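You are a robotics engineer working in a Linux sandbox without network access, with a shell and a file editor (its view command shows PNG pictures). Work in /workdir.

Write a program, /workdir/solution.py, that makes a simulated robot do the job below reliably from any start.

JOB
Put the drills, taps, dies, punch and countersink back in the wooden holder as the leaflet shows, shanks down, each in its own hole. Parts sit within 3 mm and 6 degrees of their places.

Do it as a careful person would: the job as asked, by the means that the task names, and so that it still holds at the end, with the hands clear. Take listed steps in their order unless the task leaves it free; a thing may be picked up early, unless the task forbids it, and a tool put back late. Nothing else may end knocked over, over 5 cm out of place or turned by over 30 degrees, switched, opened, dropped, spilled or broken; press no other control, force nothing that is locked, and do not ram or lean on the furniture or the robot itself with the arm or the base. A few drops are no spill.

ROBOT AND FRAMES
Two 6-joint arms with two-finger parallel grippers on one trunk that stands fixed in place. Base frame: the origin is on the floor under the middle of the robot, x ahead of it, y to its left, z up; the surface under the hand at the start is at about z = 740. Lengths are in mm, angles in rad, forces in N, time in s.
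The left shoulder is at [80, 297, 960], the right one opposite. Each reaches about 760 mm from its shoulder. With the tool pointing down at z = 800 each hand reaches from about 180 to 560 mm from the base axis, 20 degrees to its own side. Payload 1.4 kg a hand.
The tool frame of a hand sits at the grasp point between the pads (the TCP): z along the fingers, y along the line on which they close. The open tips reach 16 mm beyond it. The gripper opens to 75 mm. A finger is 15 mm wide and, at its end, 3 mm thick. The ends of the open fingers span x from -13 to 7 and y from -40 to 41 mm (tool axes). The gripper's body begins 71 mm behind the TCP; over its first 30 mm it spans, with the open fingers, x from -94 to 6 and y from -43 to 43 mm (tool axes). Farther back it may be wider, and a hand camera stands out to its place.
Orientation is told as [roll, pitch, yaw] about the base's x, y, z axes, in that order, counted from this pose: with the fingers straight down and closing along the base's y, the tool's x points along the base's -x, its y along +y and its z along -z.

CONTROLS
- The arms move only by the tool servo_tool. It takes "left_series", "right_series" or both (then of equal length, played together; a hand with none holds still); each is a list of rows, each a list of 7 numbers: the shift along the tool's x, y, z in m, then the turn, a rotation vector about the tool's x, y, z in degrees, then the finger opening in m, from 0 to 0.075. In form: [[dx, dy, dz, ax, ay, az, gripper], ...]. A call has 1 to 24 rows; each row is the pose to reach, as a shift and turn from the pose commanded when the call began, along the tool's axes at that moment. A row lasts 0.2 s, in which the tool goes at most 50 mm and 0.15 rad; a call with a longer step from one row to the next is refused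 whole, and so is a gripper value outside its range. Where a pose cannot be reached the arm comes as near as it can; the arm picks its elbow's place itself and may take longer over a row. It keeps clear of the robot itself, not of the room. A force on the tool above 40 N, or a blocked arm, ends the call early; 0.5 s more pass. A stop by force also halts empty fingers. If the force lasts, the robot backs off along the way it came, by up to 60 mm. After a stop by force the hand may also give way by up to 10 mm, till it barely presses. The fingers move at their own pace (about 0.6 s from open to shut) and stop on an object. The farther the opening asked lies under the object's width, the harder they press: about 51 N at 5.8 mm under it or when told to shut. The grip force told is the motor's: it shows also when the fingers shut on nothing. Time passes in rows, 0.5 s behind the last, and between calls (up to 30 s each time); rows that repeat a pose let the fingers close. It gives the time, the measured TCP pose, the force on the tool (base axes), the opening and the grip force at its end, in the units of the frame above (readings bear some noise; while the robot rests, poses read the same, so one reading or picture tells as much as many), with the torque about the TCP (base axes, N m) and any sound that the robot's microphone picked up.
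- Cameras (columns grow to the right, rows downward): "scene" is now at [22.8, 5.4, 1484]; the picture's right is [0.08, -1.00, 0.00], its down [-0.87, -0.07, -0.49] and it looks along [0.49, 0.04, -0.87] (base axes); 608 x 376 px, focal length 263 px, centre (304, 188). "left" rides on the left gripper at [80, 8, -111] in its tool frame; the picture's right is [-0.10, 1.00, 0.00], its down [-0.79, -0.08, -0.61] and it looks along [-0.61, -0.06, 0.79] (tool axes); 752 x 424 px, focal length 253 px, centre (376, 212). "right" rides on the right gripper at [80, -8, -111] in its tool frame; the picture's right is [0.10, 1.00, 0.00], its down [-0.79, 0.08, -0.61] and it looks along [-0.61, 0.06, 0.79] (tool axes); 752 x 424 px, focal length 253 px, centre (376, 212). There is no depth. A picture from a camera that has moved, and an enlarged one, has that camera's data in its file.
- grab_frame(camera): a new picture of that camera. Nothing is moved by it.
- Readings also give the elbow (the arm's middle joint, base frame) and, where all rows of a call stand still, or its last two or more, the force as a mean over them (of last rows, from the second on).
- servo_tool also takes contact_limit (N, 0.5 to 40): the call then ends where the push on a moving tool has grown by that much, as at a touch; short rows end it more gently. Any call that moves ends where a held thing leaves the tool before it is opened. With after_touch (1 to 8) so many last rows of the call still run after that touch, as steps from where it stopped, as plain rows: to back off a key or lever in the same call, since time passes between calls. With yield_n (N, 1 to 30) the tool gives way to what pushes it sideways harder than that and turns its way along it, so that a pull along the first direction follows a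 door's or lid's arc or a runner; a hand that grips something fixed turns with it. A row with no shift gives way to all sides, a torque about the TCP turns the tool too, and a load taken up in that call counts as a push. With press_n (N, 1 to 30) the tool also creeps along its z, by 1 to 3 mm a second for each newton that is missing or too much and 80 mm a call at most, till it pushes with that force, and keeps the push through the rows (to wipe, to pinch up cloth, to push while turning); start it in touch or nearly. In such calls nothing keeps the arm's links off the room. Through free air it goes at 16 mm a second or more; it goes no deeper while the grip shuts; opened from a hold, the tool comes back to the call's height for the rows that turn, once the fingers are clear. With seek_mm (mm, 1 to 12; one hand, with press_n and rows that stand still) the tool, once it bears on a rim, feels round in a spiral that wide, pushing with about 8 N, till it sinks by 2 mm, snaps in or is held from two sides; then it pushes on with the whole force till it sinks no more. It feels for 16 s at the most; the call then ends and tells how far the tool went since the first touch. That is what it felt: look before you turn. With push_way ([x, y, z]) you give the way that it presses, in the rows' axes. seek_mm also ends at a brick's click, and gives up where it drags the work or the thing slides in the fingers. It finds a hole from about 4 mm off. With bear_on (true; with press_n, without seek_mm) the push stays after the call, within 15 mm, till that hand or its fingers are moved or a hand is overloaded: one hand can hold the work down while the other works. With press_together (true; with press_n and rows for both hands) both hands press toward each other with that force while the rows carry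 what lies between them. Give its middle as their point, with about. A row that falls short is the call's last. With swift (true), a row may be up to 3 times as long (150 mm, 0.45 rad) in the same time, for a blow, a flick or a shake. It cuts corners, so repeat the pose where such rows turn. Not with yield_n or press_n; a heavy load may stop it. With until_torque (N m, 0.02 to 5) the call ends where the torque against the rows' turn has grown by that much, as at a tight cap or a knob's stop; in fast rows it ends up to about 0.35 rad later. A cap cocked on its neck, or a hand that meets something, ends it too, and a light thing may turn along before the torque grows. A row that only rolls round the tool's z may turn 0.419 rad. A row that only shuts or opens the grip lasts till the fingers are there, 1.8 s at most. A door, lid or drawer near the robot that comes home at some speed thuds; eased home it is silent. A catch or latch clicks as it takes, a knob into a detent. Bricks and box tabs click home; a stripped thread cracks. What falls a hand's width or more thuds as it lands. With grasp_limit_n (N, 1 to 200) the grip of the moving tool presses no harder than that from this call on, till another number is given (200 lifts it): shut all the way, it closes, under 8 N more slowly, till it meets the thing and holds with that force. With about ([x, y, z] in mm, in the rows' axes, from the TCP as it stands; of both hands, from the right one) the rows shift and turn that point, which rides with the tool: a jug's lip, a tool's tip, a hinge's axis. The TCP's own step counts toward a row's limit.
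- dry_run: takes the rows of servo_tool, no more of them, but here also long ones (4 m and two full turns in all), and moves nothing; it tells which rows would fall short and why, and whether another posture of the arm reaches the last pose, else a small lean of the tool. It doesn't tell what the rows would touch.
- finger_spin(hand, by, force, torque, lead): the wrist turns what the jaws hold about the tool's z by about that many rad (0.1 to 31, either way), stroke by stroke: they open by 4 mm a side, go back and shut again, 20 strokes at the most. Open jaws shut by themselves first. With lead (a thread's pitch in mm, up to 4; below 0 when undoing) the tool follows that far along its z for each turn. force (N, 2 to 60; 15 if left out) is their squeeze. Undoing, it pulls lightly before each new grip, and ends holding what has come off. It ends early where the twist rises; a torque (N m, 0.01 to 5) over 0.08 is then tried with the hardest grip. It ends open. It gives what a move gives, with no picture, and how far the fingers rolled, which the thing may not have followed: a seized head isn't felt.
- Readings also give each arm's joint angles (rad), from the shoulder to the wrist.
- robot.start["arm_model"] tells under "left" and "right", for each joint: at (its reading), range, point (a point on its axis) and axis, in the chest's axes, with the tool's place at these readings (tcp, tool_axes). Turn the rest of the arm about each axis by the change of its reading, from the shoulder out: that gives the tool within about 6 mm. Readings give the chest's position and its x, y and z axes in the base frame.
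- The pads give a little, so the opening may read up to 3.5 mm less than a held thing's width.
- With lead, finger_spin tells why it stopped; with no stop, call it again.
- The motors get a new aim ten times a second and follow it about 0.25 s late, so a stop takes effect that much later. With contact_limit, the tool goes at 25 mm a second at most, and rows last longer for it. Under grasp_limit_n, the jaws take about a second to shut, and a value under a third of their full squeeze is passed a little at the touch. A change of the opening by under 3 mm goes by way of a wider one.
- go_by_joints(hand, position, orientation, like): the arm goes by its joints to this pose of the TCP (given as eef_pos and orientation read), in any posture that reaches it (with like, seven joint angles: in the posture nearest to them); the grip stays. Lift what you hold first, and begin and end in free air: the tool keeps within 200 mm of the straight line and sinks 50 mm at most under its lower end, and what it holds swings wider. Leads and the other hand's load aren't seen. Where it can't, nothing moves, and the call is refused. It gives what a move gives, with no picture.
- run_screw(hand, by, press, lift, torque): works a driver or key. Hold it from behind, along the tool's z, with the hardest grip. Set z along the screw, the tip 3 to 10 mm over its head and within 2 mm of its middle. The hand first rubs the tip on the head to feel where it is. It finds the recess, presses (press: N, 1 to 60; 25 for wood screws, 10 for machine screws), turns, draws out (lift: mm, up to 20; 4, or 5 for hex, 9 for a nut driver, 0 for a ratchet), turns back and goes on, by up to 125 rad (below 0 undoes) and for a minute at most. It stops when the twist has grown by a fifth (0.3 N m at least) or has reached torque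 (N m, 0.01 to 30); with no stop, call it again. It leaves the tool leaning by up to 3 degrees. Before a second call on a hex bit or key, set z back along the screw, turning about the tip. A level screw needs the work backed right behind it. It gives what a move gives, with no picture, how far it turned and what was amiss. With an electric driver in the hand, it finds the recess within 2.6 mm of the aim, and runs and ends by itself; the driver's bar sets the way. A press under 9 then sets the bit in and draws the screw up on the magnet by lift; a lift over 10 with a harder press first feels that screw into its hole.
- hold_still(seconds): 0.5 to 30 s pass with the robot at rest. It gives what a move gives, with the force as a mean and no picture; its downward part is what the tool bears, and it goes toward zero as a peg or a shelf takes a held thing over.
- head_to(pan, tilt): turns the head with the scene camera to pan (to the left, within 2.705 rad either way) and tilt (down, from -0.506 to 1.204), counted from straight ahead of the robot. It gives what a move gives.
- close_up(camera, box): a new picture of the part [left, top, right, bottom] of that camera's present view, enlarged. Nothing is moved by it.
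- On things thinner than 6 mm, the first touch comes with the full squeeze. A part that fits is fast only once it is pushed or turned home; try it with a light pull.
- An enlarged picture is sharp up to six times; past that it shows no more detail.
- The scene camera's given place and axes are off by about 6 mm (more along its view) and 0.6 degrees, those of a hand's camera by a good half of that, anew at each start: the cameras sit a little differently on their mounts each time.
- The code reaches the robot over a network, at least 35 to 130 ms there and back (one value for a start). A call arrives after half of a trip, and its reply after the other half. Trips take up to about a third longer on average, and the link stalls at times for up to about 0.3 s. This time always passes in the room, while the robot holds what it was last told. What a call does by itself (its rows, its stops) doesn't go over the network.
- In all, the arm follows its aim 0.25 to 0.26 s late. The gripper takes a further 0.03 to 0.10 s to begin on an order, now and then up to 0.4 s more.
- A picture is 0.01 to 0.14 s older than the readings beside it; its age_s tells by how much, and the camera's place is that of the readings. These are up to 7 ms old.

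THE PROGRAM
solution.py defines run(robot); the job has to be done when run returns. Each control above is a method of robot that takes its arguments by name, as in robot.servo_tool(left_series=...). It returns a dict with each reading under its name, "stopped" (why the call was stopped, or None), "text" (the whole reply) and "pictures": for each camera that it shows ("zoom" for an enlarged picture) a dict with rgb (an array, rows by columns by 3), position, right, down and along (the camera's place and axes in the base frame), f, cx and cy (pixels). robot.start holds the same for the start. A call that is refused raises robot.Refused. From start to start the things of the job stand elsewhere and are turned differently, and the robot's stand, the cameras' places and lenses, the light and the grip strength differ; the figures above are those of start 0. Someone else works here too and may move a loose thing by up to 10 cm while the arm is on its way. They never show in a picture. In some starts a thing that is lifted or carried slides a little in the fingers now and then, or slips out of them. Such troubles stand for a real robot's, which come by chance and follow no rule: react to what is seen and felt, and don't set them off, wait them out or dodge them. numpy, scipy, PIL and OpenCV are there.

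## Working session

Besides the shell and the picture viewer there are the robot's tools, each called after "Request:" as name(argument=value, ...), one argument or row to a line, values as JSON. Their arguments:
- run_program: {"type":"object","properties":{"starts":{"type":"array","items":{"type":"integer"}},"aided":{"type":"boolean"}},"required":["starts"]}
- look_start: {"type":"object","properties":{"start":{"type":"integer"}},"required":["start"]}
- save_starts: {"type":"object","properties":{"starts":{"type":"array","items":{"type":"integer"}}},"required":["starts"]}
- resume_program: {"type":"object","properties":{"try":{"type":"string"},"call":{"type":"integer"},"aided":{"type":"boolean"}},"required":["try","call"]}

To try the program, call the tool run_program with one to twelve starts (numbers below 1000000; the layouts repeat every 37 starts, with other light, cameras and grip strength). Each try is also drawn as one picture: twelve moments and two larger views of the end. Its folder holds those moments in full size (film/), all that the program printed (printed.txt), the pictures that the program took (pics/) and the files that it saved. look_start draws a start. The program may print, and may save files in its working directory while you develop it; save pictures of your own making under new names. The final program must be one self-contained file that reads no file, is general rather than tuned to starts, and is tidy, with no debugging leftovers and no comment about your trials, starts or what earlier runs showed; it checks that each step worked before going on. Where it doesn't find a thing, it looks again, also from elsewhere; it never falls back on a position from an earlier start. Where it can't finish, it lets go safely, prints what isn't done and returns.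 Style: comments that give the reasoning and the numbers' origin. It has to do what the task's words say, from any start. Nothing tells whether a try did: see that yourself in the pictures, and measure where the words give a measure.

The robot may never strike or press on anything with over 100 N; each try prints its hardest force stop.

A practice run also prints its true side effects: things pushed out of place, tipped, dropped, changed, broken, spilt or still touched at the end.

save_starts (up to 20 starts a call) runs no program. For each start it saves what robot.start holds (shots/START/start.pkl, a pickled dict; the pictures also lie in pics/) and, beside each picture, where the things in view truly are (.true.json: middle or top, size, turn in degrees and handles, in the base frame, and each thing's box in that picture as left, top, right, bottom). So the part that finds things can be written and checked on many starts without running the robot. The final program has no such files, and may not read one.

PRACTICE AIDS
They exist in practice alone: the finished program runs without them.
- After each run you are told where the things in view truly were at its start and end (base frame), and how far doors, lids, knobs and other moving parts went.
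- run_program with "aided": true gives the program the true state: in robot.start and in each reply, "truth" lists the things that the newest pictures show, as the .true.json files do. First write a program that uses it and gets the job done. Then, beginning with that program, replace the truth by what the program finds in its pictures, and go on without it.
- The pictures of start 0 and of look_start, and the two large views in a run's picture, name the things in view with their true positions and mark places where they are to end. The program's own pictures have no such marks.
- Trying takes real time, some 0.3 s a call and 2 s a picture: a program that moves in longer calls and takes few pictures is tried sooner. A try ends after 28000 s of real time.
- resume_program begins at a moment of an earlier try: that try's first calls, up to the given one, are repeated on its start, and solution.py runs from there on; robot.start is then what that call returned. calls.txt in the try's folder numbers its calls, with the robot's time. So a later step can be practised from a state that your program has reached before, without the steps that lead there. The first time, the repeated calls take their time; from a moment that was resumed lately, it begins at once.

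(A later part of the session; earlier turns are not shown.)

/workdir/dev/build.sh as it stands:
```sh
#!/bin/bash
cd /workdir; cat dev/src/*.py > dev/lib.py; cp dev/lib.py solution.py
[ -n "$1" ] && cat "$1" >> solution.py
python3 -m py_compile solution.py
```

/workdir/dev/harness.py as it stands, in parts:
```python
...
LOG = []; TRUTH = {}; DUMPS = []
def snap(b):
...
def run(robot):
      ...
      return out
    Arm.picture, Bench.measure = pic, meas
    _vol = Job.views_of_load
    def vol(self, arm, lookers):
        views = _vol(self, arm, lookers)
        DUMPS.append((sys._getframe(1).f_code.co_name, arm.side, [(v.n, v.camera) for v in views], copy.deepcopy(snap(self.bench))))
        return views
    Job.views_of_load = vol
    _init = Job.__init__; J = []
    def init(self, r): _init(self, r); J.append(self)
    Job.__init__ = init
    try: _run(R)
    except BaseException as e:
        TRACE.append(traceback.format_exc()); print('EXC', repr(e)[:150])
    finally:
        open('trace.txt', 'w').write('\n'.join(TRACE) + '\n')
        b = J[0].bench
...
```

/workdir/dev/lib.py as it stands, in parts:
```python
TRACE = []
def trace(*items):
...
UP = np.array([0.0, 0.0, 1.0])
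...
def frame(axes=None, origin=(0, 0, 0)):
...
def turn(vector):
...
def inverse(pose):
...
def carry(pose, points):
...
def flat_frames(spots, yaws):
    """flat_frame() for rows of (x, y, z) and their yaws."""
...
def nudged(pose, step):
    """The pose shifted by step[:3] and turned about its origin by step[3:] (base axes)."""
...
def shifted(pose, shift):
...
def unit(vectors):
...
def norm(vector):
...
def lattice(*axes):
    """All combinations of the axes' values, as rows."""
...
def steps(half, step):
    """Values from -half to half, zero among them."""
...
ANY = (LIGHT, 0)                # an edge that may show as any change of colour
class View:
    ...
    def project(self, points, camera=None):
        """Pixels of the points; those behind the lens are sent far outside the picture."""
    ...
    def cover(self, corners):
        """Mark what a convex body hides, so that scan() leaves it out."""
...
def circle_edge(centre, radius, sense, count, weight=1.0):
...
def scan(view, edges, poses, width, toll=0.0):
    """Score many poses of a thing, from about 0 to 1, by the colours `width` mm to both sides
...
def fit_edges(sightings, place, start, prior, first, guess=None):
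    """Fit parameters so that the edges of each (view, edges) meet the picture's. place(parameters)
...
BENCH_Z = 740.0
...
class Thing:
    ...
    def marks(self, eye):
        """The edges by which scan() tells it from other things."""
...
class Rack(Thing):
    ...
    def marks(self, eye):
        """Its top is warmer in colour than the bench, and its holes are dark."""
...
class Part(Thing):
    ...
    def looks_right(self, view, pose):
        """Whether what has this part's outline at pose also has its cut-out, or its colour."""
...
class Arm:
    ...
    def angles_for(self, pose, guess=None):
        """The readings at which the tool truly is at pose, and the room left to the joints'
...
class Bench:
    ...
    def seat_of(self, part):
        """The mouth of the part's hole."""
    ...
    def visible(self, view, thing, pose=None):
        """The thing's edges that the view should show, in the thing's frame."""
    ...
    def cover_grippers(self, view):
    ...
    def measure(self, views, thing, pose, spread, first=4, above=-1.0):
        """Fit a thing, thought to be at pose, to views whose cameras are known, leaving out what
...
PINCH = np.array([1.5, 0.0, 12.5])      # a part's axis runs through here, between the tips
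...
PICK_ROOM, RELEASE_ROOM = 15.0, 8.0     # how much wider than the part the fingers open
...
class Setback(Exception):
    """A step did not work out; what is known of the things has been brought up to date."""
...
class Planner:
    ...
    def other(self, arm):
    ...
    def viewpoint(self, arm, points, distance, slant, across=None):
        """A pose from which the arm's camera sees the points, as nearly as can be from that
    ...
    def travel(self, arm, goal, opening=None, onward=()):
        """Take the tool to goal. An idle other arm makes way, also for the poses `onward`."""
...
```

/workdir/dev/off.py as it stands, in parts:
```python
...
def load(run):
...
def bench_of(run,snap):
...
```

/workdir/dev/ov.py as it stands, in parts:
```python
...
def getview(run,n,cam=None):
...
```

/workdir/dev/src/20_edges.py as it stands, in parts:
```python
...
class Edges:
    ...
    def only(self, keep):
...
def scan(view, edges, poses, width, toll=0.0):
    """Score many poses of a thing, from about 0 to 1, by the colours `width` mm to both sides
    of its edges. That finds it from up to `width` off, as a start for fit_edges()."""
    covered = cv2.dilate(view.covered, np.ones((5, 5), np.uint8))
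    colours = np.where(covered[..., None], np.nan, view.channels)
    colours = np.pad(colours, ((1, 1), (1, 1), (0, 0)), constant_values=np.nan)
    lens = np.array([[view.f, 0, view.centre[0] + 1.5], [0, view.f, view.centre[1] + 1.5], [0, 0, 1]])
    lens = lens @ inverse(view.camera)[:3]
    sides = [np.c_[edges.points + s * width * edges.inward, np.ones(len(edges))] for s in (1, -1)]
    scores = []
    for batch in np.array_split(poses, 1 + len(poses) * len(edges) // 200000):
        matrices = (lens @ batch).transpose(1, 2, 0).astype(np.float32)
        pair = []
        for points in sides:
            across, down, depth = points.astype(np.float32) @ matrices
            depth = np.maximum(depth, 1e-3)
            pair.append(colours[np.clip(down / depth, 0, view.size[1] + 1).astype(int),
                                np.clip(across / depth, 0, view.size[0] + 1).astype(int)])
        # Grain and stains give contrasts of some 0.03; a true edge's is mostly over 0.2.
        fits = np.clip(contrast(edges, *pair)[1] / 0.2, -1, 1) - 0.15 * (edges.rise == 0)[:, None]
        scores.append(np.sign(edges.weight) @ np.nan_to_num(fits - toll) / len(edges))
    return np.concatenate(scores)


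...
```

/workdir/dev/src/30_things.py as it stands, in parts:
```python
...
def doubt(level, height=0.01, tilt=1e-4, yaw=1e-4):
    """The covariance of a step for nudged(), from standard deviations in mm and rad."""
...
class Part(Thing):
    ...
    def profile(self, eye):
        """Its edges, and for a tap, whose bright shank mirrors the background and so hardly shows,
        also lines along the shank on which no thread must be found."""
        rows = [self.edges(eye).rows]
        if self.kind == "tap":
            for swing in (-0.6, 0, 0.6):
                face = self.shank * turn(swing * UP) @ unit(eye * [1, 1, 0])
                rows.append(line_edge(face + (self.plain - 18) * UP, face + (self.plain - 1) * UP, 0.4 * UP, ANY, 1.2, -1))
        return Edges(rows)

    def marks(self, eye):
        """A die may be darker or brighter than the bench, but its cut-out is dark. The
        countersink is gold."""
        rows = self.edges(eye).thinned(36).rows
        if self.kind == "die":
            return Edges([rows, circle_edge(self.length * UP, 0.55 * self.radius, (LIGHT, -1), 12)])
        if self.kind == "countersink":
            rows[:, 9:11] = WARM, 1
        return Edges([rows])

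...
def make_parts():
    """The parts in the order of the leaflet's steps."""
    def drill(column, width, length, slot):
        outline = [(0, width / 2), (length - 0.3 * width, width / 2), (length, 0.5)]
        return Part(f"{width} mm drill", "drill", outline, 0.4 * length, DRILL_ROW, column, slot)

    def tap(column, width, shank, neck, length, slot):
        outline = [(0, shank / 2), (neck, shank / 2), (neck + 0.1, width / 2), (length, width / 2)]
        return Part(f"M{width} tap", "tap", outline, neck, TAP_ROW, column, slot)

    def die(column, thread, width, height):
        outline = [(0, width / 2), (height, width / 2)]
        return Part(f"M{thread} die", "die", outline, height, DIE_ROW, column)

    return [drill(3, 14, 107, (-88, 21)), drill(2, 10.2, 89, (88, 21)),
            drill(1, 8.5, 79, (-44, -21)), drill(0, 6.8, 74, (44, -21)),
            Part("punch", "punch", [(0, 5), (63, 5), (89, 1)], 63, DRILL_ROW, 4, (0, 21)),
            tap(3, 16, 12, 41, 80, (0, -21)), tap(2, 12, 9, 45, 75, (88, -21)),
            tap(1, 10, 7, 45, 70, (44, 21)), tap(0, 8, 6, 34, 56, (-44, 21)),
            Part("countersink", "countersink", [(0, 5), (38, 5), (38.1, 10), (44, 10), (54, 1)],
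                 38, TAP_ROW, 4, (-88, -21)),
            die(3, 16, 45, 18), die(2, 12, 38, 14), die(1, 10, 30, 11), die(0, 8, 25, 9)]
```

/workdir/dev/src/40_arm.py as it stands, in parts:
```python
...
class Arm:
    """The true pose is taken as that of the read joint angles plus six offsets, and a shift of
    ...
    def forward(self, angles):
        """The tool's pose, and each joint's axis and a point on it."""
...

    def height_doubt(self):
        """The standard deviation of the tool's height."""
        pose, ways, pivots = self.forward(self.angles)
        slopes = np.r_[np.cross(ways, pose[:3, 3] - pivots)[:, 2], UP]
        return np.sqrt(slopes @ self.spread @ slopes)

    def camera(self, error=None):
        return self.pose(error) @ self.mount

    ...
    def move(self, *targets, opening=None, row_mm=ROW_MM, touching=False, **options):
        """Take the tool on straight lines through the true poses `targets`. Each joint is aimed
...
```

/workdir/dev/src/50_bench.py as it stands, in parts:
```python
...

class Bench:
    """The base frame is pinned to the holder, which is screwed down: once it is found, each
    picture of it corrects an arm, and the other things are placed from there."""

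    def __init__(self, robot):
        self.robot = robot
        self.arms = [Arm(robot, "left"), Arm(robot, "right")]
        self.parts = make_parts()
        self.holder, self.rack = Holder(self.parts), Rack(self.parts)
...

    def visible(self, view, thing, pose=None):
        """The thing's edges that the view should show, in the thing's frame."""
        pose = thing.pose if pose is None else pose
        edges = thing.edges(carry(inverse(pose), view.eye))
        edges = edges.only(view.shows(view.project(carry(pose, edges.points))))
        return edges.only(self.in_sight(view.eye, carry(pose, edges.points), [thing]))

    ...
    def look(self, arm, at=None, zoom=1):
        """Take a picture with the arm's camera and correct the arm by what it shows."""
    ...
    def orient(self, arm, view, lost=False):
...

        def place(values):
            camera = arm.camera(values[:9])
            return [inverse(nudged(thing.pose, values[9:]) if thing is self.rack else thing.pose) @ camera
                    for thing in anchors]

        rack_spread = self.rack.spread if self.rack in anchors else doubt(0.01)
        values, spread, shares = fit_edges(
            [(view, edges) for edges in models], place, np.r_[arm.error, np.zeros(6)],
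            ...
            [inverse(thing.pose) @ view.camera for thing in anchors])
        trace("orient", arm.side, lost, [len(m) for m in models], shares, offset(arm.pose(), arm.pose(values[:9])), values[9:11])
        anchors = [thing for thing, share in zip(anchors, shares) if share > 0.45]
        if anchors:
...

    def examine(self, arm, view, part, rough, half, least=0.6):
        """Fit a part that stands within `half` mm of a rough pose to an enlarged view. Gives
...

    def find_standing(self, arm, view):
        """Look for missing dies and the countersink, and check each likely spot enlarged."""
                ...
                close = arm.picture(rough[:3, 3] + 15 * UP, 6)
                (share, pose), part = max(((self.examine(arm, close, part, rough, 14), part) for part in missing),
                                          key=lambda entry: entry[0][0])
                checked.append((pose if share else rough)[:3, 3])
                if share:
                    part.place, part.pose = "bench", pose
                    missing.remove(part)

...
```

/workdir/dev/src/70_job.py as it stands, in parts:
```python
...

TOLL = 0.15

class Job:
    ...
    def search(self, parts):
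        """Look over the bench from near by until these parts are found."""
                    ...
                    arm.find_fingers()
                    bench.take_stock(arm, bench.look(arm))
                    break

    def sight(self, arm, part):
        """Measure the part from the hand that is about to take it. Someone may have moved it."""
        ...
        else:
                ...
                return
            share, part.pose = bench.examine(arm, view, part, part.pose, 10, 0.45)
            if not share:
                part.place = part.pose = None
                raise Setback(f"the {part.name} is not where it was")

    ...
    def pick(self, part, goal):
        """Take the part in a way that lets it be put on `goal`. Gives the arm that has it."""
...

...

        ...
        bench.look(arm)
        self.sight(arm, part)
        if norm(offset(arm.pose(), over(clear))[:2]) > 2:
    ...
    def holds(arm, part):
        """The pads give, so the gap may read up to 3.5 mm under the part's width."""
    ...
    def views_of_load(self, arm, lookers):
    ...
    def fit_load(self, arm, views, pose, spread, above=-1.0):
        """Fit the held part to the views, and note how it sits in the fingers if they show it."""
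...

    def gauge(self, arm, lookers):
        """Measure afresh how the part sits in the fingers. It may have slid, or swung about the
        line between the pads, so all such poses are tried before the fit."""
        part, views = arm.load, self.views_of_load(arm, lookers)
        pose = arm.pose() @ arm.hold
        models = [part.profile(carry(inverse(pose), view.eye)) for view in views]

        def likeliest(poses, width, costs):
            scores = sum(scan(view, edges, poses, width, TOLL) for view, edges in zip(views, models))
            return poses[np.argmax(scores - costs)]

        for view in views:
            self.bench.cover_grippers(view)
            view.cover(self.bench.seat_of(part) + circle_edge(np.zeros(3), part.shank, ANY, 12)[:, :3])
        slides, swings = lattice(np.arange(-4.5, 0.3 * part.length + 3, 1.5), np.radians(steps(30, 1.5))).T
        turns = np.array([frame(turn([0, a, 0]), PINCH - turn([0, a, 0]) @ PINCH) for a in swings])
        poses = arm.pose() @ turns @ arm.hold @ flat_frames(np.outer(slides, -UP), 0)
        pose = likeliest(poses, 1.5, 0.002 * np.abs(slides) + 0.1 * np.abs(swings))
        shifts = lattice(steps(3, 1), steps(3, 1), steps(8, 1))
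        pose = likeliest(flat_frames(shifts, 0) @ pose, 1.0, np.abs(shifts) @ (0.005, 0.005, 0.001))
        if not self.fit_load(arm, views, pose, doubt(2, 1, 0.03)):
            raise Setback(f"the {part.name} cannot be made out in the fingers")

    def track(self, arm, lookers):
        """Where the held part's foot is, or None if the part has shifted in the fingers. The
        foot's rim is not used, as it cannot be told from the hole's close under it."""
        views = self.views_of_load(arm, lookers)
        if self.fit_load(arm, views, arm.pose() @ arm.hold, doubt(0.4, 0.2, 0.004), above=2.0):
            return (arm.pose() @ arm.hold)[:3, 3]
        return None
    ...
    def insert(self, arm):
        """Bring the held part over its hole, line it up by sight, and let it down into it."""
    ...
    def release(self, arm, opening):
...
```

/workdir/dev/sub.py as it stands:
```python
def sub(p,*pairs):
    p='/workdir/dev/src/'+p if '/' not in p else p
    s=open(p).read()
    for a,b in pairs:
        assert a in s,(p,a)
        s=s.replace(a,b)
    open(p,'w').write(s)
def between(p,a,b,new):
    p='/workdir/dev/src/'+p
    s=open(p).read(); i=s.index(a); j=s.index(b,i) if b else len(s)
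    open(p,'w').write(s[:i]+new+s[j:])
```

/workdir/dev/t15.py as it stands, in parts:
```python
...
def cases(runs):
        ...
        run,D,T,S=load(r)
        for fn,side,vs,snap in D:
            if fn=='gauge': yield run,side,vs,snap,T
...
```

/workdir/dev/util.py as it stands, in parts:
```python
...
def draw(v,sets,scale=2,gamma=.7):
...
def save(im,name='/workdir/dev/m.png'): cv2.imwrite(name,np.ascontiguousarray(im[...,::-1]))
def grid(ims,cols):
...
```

View /workdir/dev/m.png

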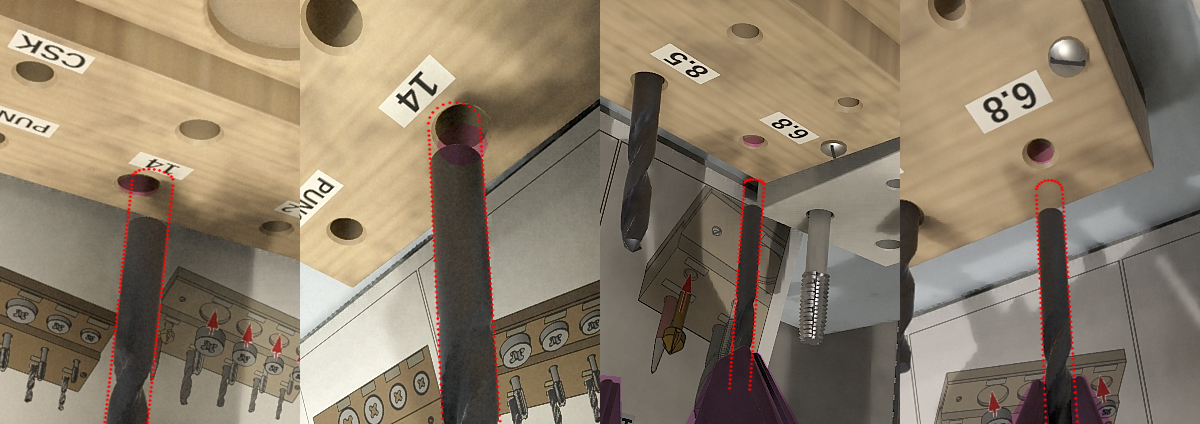

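```bash
cd /workdir/dev; cat > /tmp/e3.py <<'E'
import sys; sys.path.insert(0,'/workdir/dev')
from sub import *
between('70_job.py',"    def gauge(self, arm, lookers):","    def track(self",'''    def gauge(self, arm, lookers):
        """Measure afresh how the part sits in the fingers. It may have swung about the line
        between the pads, or slid, so such poses are tried before each fit: first for its axis,
        then along that for its end."""
        part, views = arm.load, self.views_of_load(arm, lookers)
        pose = arm.pose() @ arm.hold
        models = [part.profile(carry(inverse(pose), view.eye)) for view in views]

        def likeliest(poses, width, costs, toll=0.0):
            scores = sum(scan(view, edges, poses, width, toll) for view, edges in zip(views, models))
            return poses[np.argmax(scores - costs)]

        for view in views:
            self.bench.cover_grippers(view)
        swings, slides = lattice(np.radians(steps(30, 1.5)), np.arange(-3, 7, 1.5)).T
        turns = np.array([frame(turn([0, a, 0]), PINCH - turn([0, a, 0]) @ PINCH) for a in swings])
        poses = arm.pose() @ turns @ arm.hold @ flat_frames(np.outer(slides, -UP), 0)
        pose = likeliest(poses, 1.5, 0.1 * np.abs(swings) + 0.002 * np.abs(slides))
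        shifts = lattice(steps(3, 1), steps(3, 1), steps(3, 1))
        pose = likeliest(flat_frames(shifts, 0) @ pose, 1.0, 0.005 * np.linalg.norm(shifts, axis=1))
        if part.kind != "die":
            pose = self.bench.measure(views, part, pose, doubt(2, 0.1, 0.03), 2, above=6)[0]
            slides = np.arange(-10, 25, 0.5)
            poses = pose @ flat_frames(np.outer(slides, -UP), 0)
            pose = likeliest(poses, WIDTH, 0.001 * np.abs(slides), TOLL * (1 if part.kind == "tap" else 2))
        if not self.fit_load(arm, views, pose, doubt(2, 1, 0.03)):
            raise Setback(f"the {part.name} cannot be made out in the fingers")

''')
sub('70_job.py',("TOLL = 0.15","TOLL = 0.15; WIDTH = 0.7"))
sub('30_things.py',("0.4 * UP, ANY, 1.2, -1","0.8 * UP, ANY, 1.2, -1"))
E
python3 /tmp/e3.py; ./build.sh dev/harness.py; export OMP_NUM_THREADS=1; (TOLL=0.15 python3 t15.py all 022_start{1,3,4,5,6,7} > /tmp/a.txt &  TOLL=0.25 python3 t15.py all 022_start{1,3,4,5,6,7} > /tmp/b.txt; wait); cat /tmp/a.txt /tmp/b.txt
```

```text
start1 38 14 mm drill dz -17.4 tilt 3/2
start1 66 10.2 mm drill dz 0.1 tilt 1/0 0/0.3:3
start1 112 8.5 mm drill dz -0.3 tilt 0/0 18/0:21
start1 347 countersink dz -1.0 tilt 1/0 12/-0.1:18
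start1 471 M10 die dz -0.2 tilt 2/2 1.75/0.05:2 4.5/0:2 0.0/0.3:99
start1 485 M10 die dz -1.7 tilt 0/0 3.0/-0.1:2 0.0/0.3:4
start4 50 14 mm drill dz -17.2 tilt 1/1
start4 525 M8 die dz -2.1 tilt 4/1 0.75/0:3
start5 56 14 mm drill dz -5.7 tilt 1/1 12/-0.1:7 0/0.3:7
start5 336 M8 tap dz -0.6 tilt 1/0 18/0:5
start5 520 M12 die dz -0.6 tilt 2/2 3.0/-0.1:2 0.0/0.3:2
start5 569 M10 die dz -1.0 tilt 3/5 0.75/0:2
start5 578 M10 die dz -0.5 tilt 3/4 0.0/0.3:8
start5 614 M8 die dz -0.4 tilt 3/1
start6 215 M16 tap dz 0.6 tilt 2/2 18/0:10
start6 485 M10 die dz -0.7 tilt 1/1 0.0/0.3:10
start7 335 countersink dz -1.2 tilt 3/2 12/-0.1:6
start7 487 M8 die dz -7.9 tilt 18/1 0.75/0:4 1.75/0.05:8 3.0/-0.1:8 4.5/0:8 0.0/0.3:8
bad 24 of 430
start1 38 14 mm drill dz -1.6 tilt 2/2
start1 112 8.5 mm drill dz -0.3 tilt 0/0 18/0:25
start1 347 countersink dz -1.0 tilt 1/0 12/-0.1:18
start1 471 M10 die dz -0.2 tilt 2/2 1.75/0.05:2 4.5/0:2 0.0/0.3:99
start1 485 M10 die dz -1.7 tilt 0/0 3.0/-0.1:2 0.0/0.3:4
start4 50 14 mm drill dz -17.2 tilt 1/1 12/-0.1:16
start4 525 M8 die dz -2.1 tilt 4/1 0.75/0:3
start5 56 14 mm drill dz -5.7 tilt 1/1
start5 336 M8 tap dz -0.6 tilt 1/0 18/0:5
start5 520 M12 die dz -0.6 tilt 2/2 3.0/-0.1:2 0.0/0.3:2
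start5 569 M10 die dz -1.0 tilt 3/5 0.75/0:2
start5 578 M10 die dz -0.5 tilt 3/4 0.0/0.3:8
start5 614 M8 die dz -0.4 tilt 3/1
start6 215 M16 tap dz 0.6 tilt 2/2 18/0:10
start6 485 M10 die dz -0.7 tilt 1/1 0.0/0.3:10
start7 335 countersink dz -1.2 tilt 3/2 12/-0.1:6
start7 487 M8 die dz -7.9 tilt 18/1 0.75/0:4 1.75/0.05:8 3.0/-0.1:8 4.5/0:8 0.0/0.3:8
bad 22 of 430
```

```bash
cd /workdir/dev; cat > /tmp/e3.py <<'E'
import sys; sys.path.insert(0,'/workdir/dev')
from sub import *
between('70_job.py',"    def gauge(self, arm, lookers):","    def track(self",'''    def gauge(self, arm, lookers):
        """Measure afresh how the part sits in the fingers. It may have swung about the line
        between the pads, or slid, so such poses are tried before each fit: first for its axis,
        then along that for its end."""
        bench, part, views = self.bench, arm.load, self.views_of_load(arm, lookers)
        pose = arm.pose() @ arm.hold
        models = [bench.visible(view, part, pose) for view in views]

        def likeliest(poses, width, costs, toll=0.0):
            scores = sum(scan(view, edges, poses, width, toll) for view, edges in zip(views, models) if len(edges))
            return poses[np.argmax(scores - costs)]

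        swings, slides = lattice(np.radians(steps(30, 1.5)), np.arange(-4.5, 7, 1.5)).T
        turns = np.array([frame(turn([0, a, 0]), PINCH - turn([0, a, 0]) @ PINCH) for a in swings])
        poses = arm.pose() @ turns @ arm.hold @ flat_frames(np.outer(slides, -UP), 0)
        pose = likeliest(poses, 1.5, 0.2 * np.abs(swings) + 0.002 * np.abs(slides))
        shifts = lattice(steps(3, 1), steps(3, 1), steps(3, 1))
        pose = likeliest(flat_frames(shifts, 0) @ pose, 1.0, 0.005 * np.linalg.norm(shifts, axis=1))
        if part.kind != "die":
            pose = bench.measure(views, part, pose, doubt(2, 0.1, 0.03), 2, above=6)[0]
            models = [part.profile(carry(inverse(pose), view.eye)) for view in views]
            for view in views:
                bench.cover_grippers(view)
                # The dark hole right under it would pass for more of its shank.
                view.cover(circle_edge(bench.seat_of(part), part.shank + 2, ANY, 12)[:, :3])
            slides = np.arange(-10, 25, 0.5)
            poses = pose @ flat_frames(np.outer(slides, -UP), 0)
            pose = likeliest(poses, WIDTH, 0.001 * np.abs(slides), TOLL * (1 if part.kind == "tap" else 2))
        if not self.fit_load(arm, views, pose, doubt(2, 1, 0.03)):
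            raise Setback(f"the {part.name} cannot be made out in the fingers")

''')
E
python3 /tmp/e3.py; ./build.sh dev/harness.py; export OMP_NUM_THREADS=1; (TOLL=0.15 python3 t15.py all 022_start{1,3,4,5,6,7} > /tmp/a.txt &  TOLL=0.25 python3 t15.py all 022_start{1,3,4,5,6,7} > /tmp/b.txt; wait); cat /tmp/a.txt /tmp/b.txt
```

```text
start1 38 14 mm drill dz -1.6 tilt 2/2
start1 66 10.2 mm drill dz 0.1 tilt 1/0 18/0:3
start1 112 8.5 mm drill dz -0.3 tilt 0/0 12/-0.1:19 18/0:99
start1 249 M12 tap dz 0.9 tilt 0/1 18/0:18
start1 471 M10 die dz 0.4 tilt 1/2 1.75/0.05:2 3.0/-0.1:2
start1 485 M10 die dz -1.0 tilt 0/0 0.0/0.3:2
start4 50 14 mm drill dz -14.4 tilt 2/1 12/-0.1:14
start4 317 M8 tap dz -1.2 tilt 0/0 12/-0.1:8 18/0:8
start5 336 M8 tap dz -0.6 tilt 1/0 18/0:5
start5 520 M12 die dz 0.1 tilt 2/2 0.75/0:2
start5 546 M10 die dz -0.3 tilt 3/1 3.0/-0.1:2
start5 569 M10 die dz -1.0 tilt 3/5
start5 614 M8 die dz -0.3 tilt 3/1
start7 265 M10 tap dz -0.4 tilt 1/1 18/0:99
bad 14 of 430
start1 38 14 mm drill dz -1.6 tilt 2/2
start1 66 10.2 mm drill dz 0.1 tilt 1/0 18/0:3
start1 112 8.5 mm drill dz -0.3 tilt 0/0 12/-0.1:19 18/0:22
start1 249 M12 tap dz 0.9 tilt 0/1 18/0:18
start1 471 M10 die dz 0.4 tilt 1/2 1.75/0.05:2 3.0/-0.1:2
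start1 485 M10 die dz -1.0 tilt 0/0 0.0/0.3:2
start4 317 M8 tap dz -1.2 tilt 0/0 12/-0.1:8 18/0:9
start5 336 M8 tap dz -0.6 tilt 1/0 18/0:5
start5 520 M12 die dz 0.1 tilt 2/2 0.75/0:2
start5 546 M10 die dz -0.3 tilt 3/1 3.0/-0.1:2
start5 569 M10 die dz -1.0 tilt 3/5
start5 614 M8 die dz -0.3 tilt 3/1
start7 265 M10 tap dz -0.4 tilt 1/1 18/0:99
bad 13 of 430
```

```bash
cd /workdir/dev; cat > /tmp/e4.py <<'E'
import sys; sys.path.insert(0,'/workdir/dev')
from sub import *
sub('70_job.py',("TOLL = 0.15; WIDTH = 0.7\n\n\n",""),
("likeliest(poses, WIDTH, 0.001 * np.abs(slides), TOLL * (1 if part.kind == \"tap\" else 2))","likeliest(poses, 0.7, 0.001 * np.abs(slides), 0.25 if part.kind == \"tap\" else 0.5)"),
("""            share, part.pose = bench.examine(arm, view, part, part.pose, 10, 0.45)
            if not share:
""","""            share, part.pose, error, spread = bench.examine(arm, view, part, part.pose, 3)
            if share > 0.45:
                arm.error, arm.spread = error, spread
            else:
"""))
between('40_arm.py',"    def height_doubt(self):","    def camera(self",'''    def doubt_at(self, point):
        """The covariance of where a fixed point seems to be from this hand."""
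        _, ways, pivots = self.forward(self.angles)
        slopes = np.c_[np.cross(ways, point - pivots).T, np.eye(3)]
        return slopes @ self.spread @ slopes.T

''')
between('50_bench.py',"\n        def place(values):\n            camera = arm.camera(values[:9])","        trace(\"orient\"",'''        values, spread, shares = fit_arm(
            arm, view, models, [thing.pose for thing in anchors],
            block_diag(spread, self.rack.spread if self.rack in anchors else doubt(0.01)), 6 if lost else 4,
            [inverse(thing.pose) @ view.camera for thing in anchors])
''')
sub('50_bench.py',("class Bench:",'''def fit_arm(arm, view, models, poses, spread, first, guess):
    """fit_edges() for an arm's error and a step of the last of the things at these poses."""
    def place(values):
        camera = arm.camera(values[:9])
        return [inverse(pose) @ camera for pose in (*poses[:-1], nudged(poses[-1], values[9:]))]

    return fit_edges([(view, edges) for edges in models], place, np.r_[arm.error, np.zeros(6)],
                     np.linalg.inv(spread), first, guess)


class Bench:'''),
("""                (share, pose), part = max(((self.examine(arm, close, part, rough, 14), part) for part in missing),
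                                          key=lambda entry: entry[0][0])
                checked.append((pose if share else rough)[:3, 3])
                if share:
""","""                rough = frame(None, rough[:3, 3])
                share, pose, part = max(((*self.examine(arm, close, part, rough, 5)[:2], part) for part in missing),
                                        key=lambda entry: entry[0])
                checked.append((pose if share > 0.6 else rough)[:3, 3])
                if share > 0.6:
"""))
between('50_bench.py',"    def examine(self","    def find_standing",'''    def examine(self, arm, view, part, rough, level):
        """Fit a standing part, which is off from its rough pose by some `level` mm, to a view.
        Gives the share of its edges that were met (zero if it is not this part), its pose, and
        the arm's error and covariance that go with that."""
        sight = unit(rough[:3, 3] - view.eye)
        side = unit(np.cross(sight, view.camera[:3, 1]))
        shifts = lattice(steps(20, 1), steps(20, 1), steps(20, 4)) @ [side, np.cross(sight, side), sight]
        spread = doubt(level, 1)[:3, :3] + arm.doubt_at(rough[:3, 3])
        costs = np.sum(shifts @ np.linalg.inv(spread) * shifts, axis=1)
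        poses, costs = flat_frames(shifts[costs < 12], 0) @ rough, costs[costs < 12]
        eye = carry(inverse(rough), view.eye)
        guess = poses[np.argmax(scan(view, part.marks(eye), poses, 1.5) - 0.008 * costs)]
        edges = self.visible(view, part, guess)
        shown = edges.weight.sum() / part.edges(eye).weight.sum()
        if shown < 0.3:
            return 0.0, rough, arm.error, arm.spread
        values, spread, shares = fit_arm(arm, view, [edges], [rough], block_diag(arm.spread, doubt(level)), 2,
                                         [inverse(guess) @ view.camera])
        pose = nudged(rough, values[9:])
        seeming = view.camera @ inverse(arm.camera(values[:9])) @ pose
        trace("examine", part.name, carry(inverse(self.holder.pose), pose[:3, 3]), seeming[:3, 3] - pose[:3, 3], np.array([shares[0], shown]))
        self.seen = seeming  # trace
        return shares[0] * min(1, 2 * shown) * part.looks_right(view, seeming), pose, values[:9], spread[:9, :9]

''')
sub('/workdir/dev/harness.py',("    _init = Job.__init__;","""    _ex = Bench.examine
    def ex(self, arm, view, part, rough, level):
        if level < 4: DUMPS.append(('examine', arm.side, [(view.n, view.camera)], copy.deepcopy(snap(self)), part.name))
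        self.seen = rough
        out = _ex(self, arm, view, part, rough, level)
        LOG.append((view.n, view.camera, part.name, self.seen, out[0], carry(self.seen, self.visible(view, part, self.seen).points).astype('f4')))
        return out
    Bench.examine = ex
    _init = Job.__init__;"""))
sub('/workdir/dev/t15.py',("for fn,side,vs,snap in D","for fn,side,vs,snap,*_ in D"))
E
python3 /tmp/e4.py
cat > drops.py <<'E'


# ---- dev: provoke drops ----
import random
DROP = dict(chance=0.55, left=None, rng=random.Random())
_play = Arm.play
def play(self, aims, opening=None, **o):
    part = self.load
    if part is not None and DROP.get('part') is not part:
        DROP['part'] = part
        DROP['left'] = DROP['rng'].choice([2, 2, 2, 3, 4, 4, 5]) if part.name not in DROP and DROP['rng'].random() < DROP['chance'] * (0.5 if part.kind == 'die' else 1) else None
    if part is not None and DROP['left'] is not None and opening in (None, 0) and not o:
        DROP['left'] -= 1
        if DROP['left'] == 0:
            DROP['left'] = None; DROP[part.name] = 1
            k = DROP['rng'].randrange(len(aims))
            if k: _play(self, aims[:k], opening)
            _play(self, (aims[k:k + 2] + [aims[-1]])[:2], 2 * part.radius + 3.5)
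            _play(self, [self.aim] * 2, 0)
            self.stopped = 'left the tool (provoked)'; trace('PROVOKED', part.name)
            return
    _play(self, aims, opening, **o)
Arm.play = play
E
cat > dropdata.py <<'E'

def recover(self):
    bench, planner = self.bench, self.planner
    for arm in bench.arms:
        part = arm.load
        if part and ("left the tool" in str(arm.stopped) or not self.holds(arm, part)):
            was = arm.pose() @ arm.hold
            trace("LOST", part.name, carry(inverse(bench.holder.pose), was[:3, 3]), arm.gap)
            self.release(arm, 2 * part.radius + PICK_ROOM)
            part.place = part.pose = None; part.skip = True
            planner.move(arm, shifted(arm.pose(), 40 * UP))
            spot = np.array([[*was[:2, 3], BENCH_Z + 36]])
            shots = []
            for looker, slant in ((arm, 15), (planner.other(arm), 45), (arm, 45)):
                pose = planner.viewpoint(looker, spot, 300, slant)
                if pose is None: continue
                try: planner.travel(looker, pose, 60)
                except Setback: continue
                vs = [bench.look(looker), bench.look(looker, spot[0], 2)]
                DUMPS.append(('lost', looker.side, [(v.n, v.camera) for v in vs], copy.deepcopy(snap(bench)), part.name, was))
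            self.robot.grab_frame(camera="scene")
Job.recover = recover
def put_back(self, part):
    for attempt in range(4):
        try:
            if getattr(part, 'skip', 0): return
            if part.place is None: self.search([part])
            if part.place is None: return
            if part.place != "hand": self.pick(part, self.bench.seat_of(part) - part.depth * UP)
            self.insert(next(arm for arm in self.bench.arms if arm.load)); return
        except Setback as setback:
            trace("SETBACK", str(setback)); self.recover()
    for arm in self.bench.arms:
        if arm.load: arm.stopped = 'left the tool'; self.recover()
Job.put_back = put_back
E
cat harness.py drops.py dropdata.py > /tmp/h.py; ./build.sh /tmp/h.py; sed -n 1,40p t7.py | head -40
```

```text
from util import *
import time,lib
NAMES=dict(zip(['M8 die','M10 die','M12 die','M16 die','countersink'],['smallest thread die','small thread die','large thread die','largest thread die','gold countersink']))
def truth(s):
    T={}
    for c in ('scene','left','right'):
        for t in json.load(open(f'/workdir/shots/{s%37}/pics/000_{c}.true.json'))['things']: T[t['name']]=t
    return T
def mk(d):
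    v=mkview(d); v.covered=np.zeros(v.rgb.shape[:2],'u1'); return v
class Fake: pass
def load(s):
    r=Fake(); r.start=pickle.load(open(f'/workdir/shots/{s}/start.pkl','rb')); log=pickle.load(open(f'/workdir/runs/014_start{s}/log.pkl','rb'))
    B=Bench(r); out={}
    for tag,v,a in log:
        if a:
            arm=B.arms[a['side']=='right']; arm.__dict__.update(a); out[tag,a['side']]=mk(v)
        else: out[tag]=mk(v)
    return B,out
if __name__=='__main__':
  for s in map(int,sys.argv[2:]) if len(sys.argv)>2 else (0,2,3,6,10,13,14,18,25,27,32,35):
    B,V=load(s); t=time.time(); T=truth(s); lib.TRACE.clear()
    c=B.holder_candidates(V['scene']); sc,B.holder.pose=max(c,key=lambda e:e[0]); o=f'{s} holder {sc:.2f}'
    views=[]
    for a in B.arms:
        a.picture=lambda *k,a=a:V['fingers',a.side]; m=a.mount; ok=a.find_fingers(); o+=f' fing {ok} {(a.mount-m)[:3,3].round(1)}'
        v=V['wide',a.side]; an=B.orient(a,v,True); views.append(v); o+=f' {len(an)}'
    B.find_leaflet(views)
    for p in B.parts[:9]: p.place='rack'
    ok=B.find_rack(views[0])
    if not ok:
        for p in B.parts[:9]: p.place=None;p.pose=None
    for v in views: B.find_standing(v,[p for p in B.parts[9:] if p.place is None])
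    B.things()
    P=[(p.pose[:2,3],T[NAMES[p.name]]['centre'][:2]) for p in B.parts[9:] if p.place]+([(B.parts[0].pose[:2,3],T['largest twist drill']['centre'][:2]),(B.parts[1].pose[:2,3],T['large twist drill']['centre'][:2])] if ok else [])
    A,C=np.array(P).transpose(1,0,2); a0,c0=A.mean(0),C.mean(0); th=np.arctan2(np.cross(A-a0,C-c0).sum(),((A-a0)*(C-c0)).sum()); R=turn([0,0,th])[:2,:2]; f=lambda p:(p-a0)@R.T+c0
    o+=f' rack {ok} missing {[p.name for p in B.parts[9:] if not p.place]} err {np.linalg.norm(f(A)-C,axis=1).round(1)}'
    if 'leaflet' in T and B.leaflet.pose is not None: o+=f" leaf {(f(carry(B.leaflet.pose,(60.5,0,0))[:2])-T['leaflet']['centre'][:2]).round()} {np.degrees(bearing(B.leaflet.pose[:3,0])+th)-90-T['leaflet']['yaw']:.0f}"
    print(o,round(time.time()-t))
    for l in lib.TRACE:
```

```bash
cd /workdir/dev; cat > t17.py <<'E'
# re-run examine on logged views (arm faked at the camera)
from off import *
import lib
def rerun(r,ns,level=3,prior=None):
    run,D,T,S=load(r); L,H=pickle.load(open(run+'/log.pkl','rb')); B,J=bench_of(run,D[0][3]); ims=[]
    for n,name,side in ns:
        e=[e for e in L if e[0]==n and e[2]==name][-1]; v=getview(run,n,e[1]); arm=B.arms[side]
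        for a in B.arms: a.load=None; a.angles=a.home.copy()
        for p in B.parts:
            if p.place=='hand': p.place='rack'
        arm.angles=arm.angles_for(v.camera@inverse(arm.mount))[0]; arm.gap=45; arm.spread=arm.spread+np.diag([.005]*6+[0]*3)**2
        part=B.names[name]; rough=part.pose
        sh,pose,err,sp=B.examine(arm,v,part,rough,level); print(n,lib.TRACE[-2] if sh else lib.TRACE[-1:],'prior',carry(inverse(H),rough[:3,3]).round())
        im=draw(v,[(carry(B.seen,B.visible(v,part,B.seen).points),(255,0,0))],1.5); c=(v.project(carry(B.seen,part.length/2*UP))*1.5).astype(int)
        ims.append(np.pad(im,((130,130),(130,130),(0,0)))[c[1]:c[1]+260,c[0]:c[0]+260])
    return ims
if __name__=='__main__':
    ims=rerun('022_start3',[(505,'M8 die',1),(516,'M8 die',1)])+rerun('022_start5',[(367,'countersink',0),(370,'countersink',0)])+rerun('022_start6',[(n,'M10 die',1) for n in (458,460,462)])+rerun('022_start4',[(n,'countersink',1) for n in (338,340,342)])
    save(grid(ims,5))
E
python3 t17.py
```

```text
505 examine M8 die [53.72 -430.33 0.09] [-2.68 -2.67 -4.31] [0.78 1] prior [  54. -430.    0.]
516 examine M8 die [54.54 -426.69 0.09] [-6.91 1.32 -11.68] [0.55 1.01] prior [  54. -430.    0.]
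367 examine countersink [77.06 19.95 0.02] [-1.2 -0.09 -0.42] [0.71 0.69] prior [78. 21.  0.]
370 examine countersink [78.14 20.65 0.02] [0.62 -1.36 0.74] [0.35 0.65] prior [78. 21.  0.]
458 examine M10 die [163.55 -371.43 0.04] [-1.84 -1.01 -3.11] [0.83 1] prior [ 164. -371.    0.]
460 examine M10 die [163.67 -371.6 0.04] [-2.22 -1.37 -3.41] [0.8 1] prior [ 164. -371.    0.]
462 examine M10 die [163.6 -370.72 0.04] [-2.28 0.88 -3.19] [0.83 1] prior [ 164. -371.    0.]
338 examine countersink [-196.47 68.99 0.05] [-1.3 0.27 -2.03] [0.8 1] prior [-195.   69.    0.]
340 examine countersink [-195.88 69.47 0.05] [-1.61 -0.48 -1.29] [0.88 1] prior [-195.   69.    0.]
342 examine countersink [-195.49 69.13 0.05] [-0.99 -0.99 -2.97] [0.68 1] prior [-195.   69.    0.]
```

View /workdir/dev/m.png

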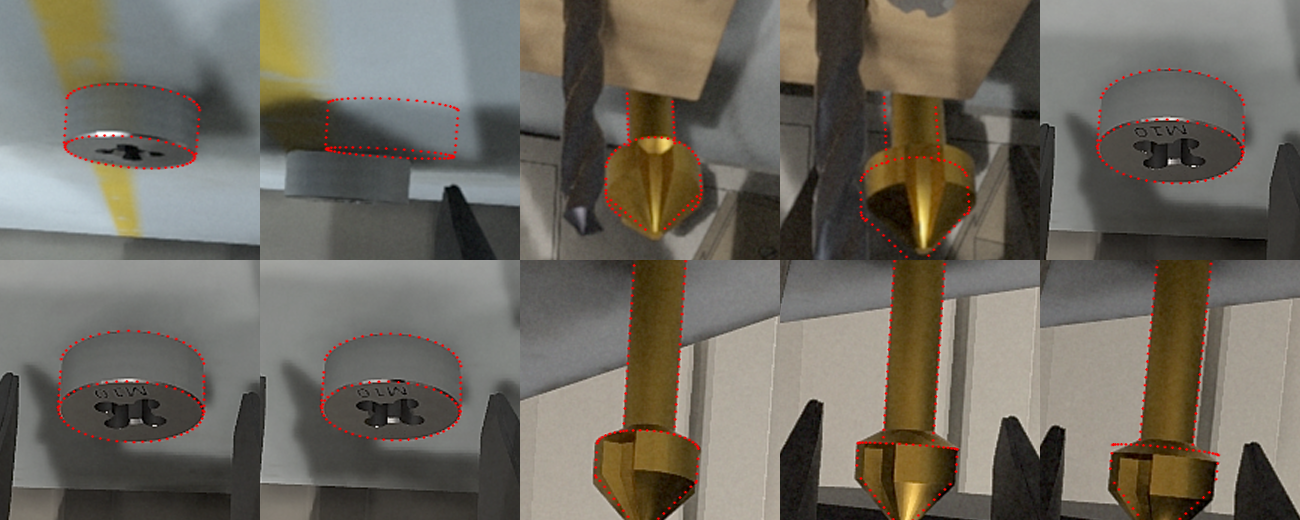

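```bash
cd /workdir/dev; cat > /tmp/e5.py <<'E'
import sys; sys.path.insert(0,'/workdir/dev')
from sub import *
sub('30_things.py',("[(0, 5), (38, 5), (38.1, 10), (44, 10), (54, 1)],\n                 38,","[(0, 5), (35.5, 5), (38, 10), (44, 10), (54, 1)],\n                 35.5,"))
sub('50_bench.py',("def visible(self, view, thing, pose=None):","def visible(self, view, thing, pose=None, marks=False):"),
("edges = thing.edges(carry(inverse(pose), view.eye))\n        edges = edges.only(view.shows","edges = (thing.marks if marks else thing.edges)(carry(inverse(pose), view.eye))\n        edges = edges.only(view.shows"),
("""        eye = carry(inverse(rough), view.eye)
        guess = poses[np.argmax(scan(view, part.marks(eye), poses, 1.5) - 0.008 * costs)]
        edges = self.visible(view, part, guess)
        shown = edges.weight.sum() / part.edges(eye).weight.sum()
""","""        scores = scan(view, self.visible(view, part, rough, marks=True), poses, 1.5)
        guess = poses[np.argmax(scores - 0.012 * costs)]
        edges = self.visible(view, part, guess)
        shown = edges.weight.sum() / part.edges(carry(inverse(guess), view.eye)).weight.sum()
"""))
sub('20_edges.py',("/ len(edges))","/ max(len(edges), 1))"))
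sub('70_job.py',("def sight(self, arm, part):","def sight(self, arm, part, level):"),("part, part.pose, 3)\n            if share > 0.45","part, part.pose, level)\n            if share > 0.45"),
("        bench.look(arm)\n        self.sight(arm, part)","        bench.look(arm)\n        self.sight(arm, part, 3)"),("            self.sight(arm, part)","            self.sight(arm, part, 1.2)"),
(" for view, edges in zip(views, models) if len(edges))"," for view, edges in zip(views, models))"))
E
python3 /tmp/e5.py; cat harness.py drops.py dropdata.py > /tmp/h.py; ./build.sh /tmp/h.py; python3 t17.py
```

```text
505 examine M8 die [53.72 -430.33 0.09] [-2.68 -2.67 -4.31] [0.78 1] prior [  54. -430.    0.]
516 ['die 0.92'] prior [  54. -430.    0.]
367 examine countersink [76.97 19.95 0.02] [-1.14 -0.1 -0.3] [0.68 0.7] prior [78. 21.  0.]
370 examine countersink [78.51 20.08 0.02] [-0.98 -1.47 -1.37] [0.47 0.65] prior [78. 21.  0.]
458 examine M10 die [163.55 -371.43 0.04] [-1.84 -1.01 -3.11] [0.83 1] prior [ 164. -371.    0.]
460 examine M10 die [163.67 -371.6 0.04] [-2.22 -1.37 -3.41] [0.8 1] prior [ 164. -371.    0.]
462 examine M10 die [163.63 -370.72 0.04] [-2.25 0.88 -3.22] [0.83 1] prior [ 164. -371.    0.]
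338 examine countersink [-196.34 68.7 0.05] [-1.07 0.22 -1.74] [0.81 1] prior [-195.   69.    0.]
340 examine countersink [-195.74 68.92 0.05] [-1.06 -0.58 -0.27] [0.88 1] prior [-195.   69.    0.]
342 examine countersink [-195.91 69.92 0.05] [-2.41 -0.17 -1.61] [0.87 1] prior [-195.   69.    0.]
```

```bash
cd /workdir/dev; python3 - <<'E'
from sub import *
sub('30_things.py',("""        if self.kind == "die":
            face, middle""","""        if self.kind == "die":
            if unit(view.eye - carry(pose, self.length * UP)) @ pose[:3, 2] < 0.12:
                return True     # its face is seen edge on
            face, middle"""))
E
cat harness.py drops.py dropdata.py > /tmp/h.py; ./build.sh /tmp/h.py
```

```text
(no output)
```

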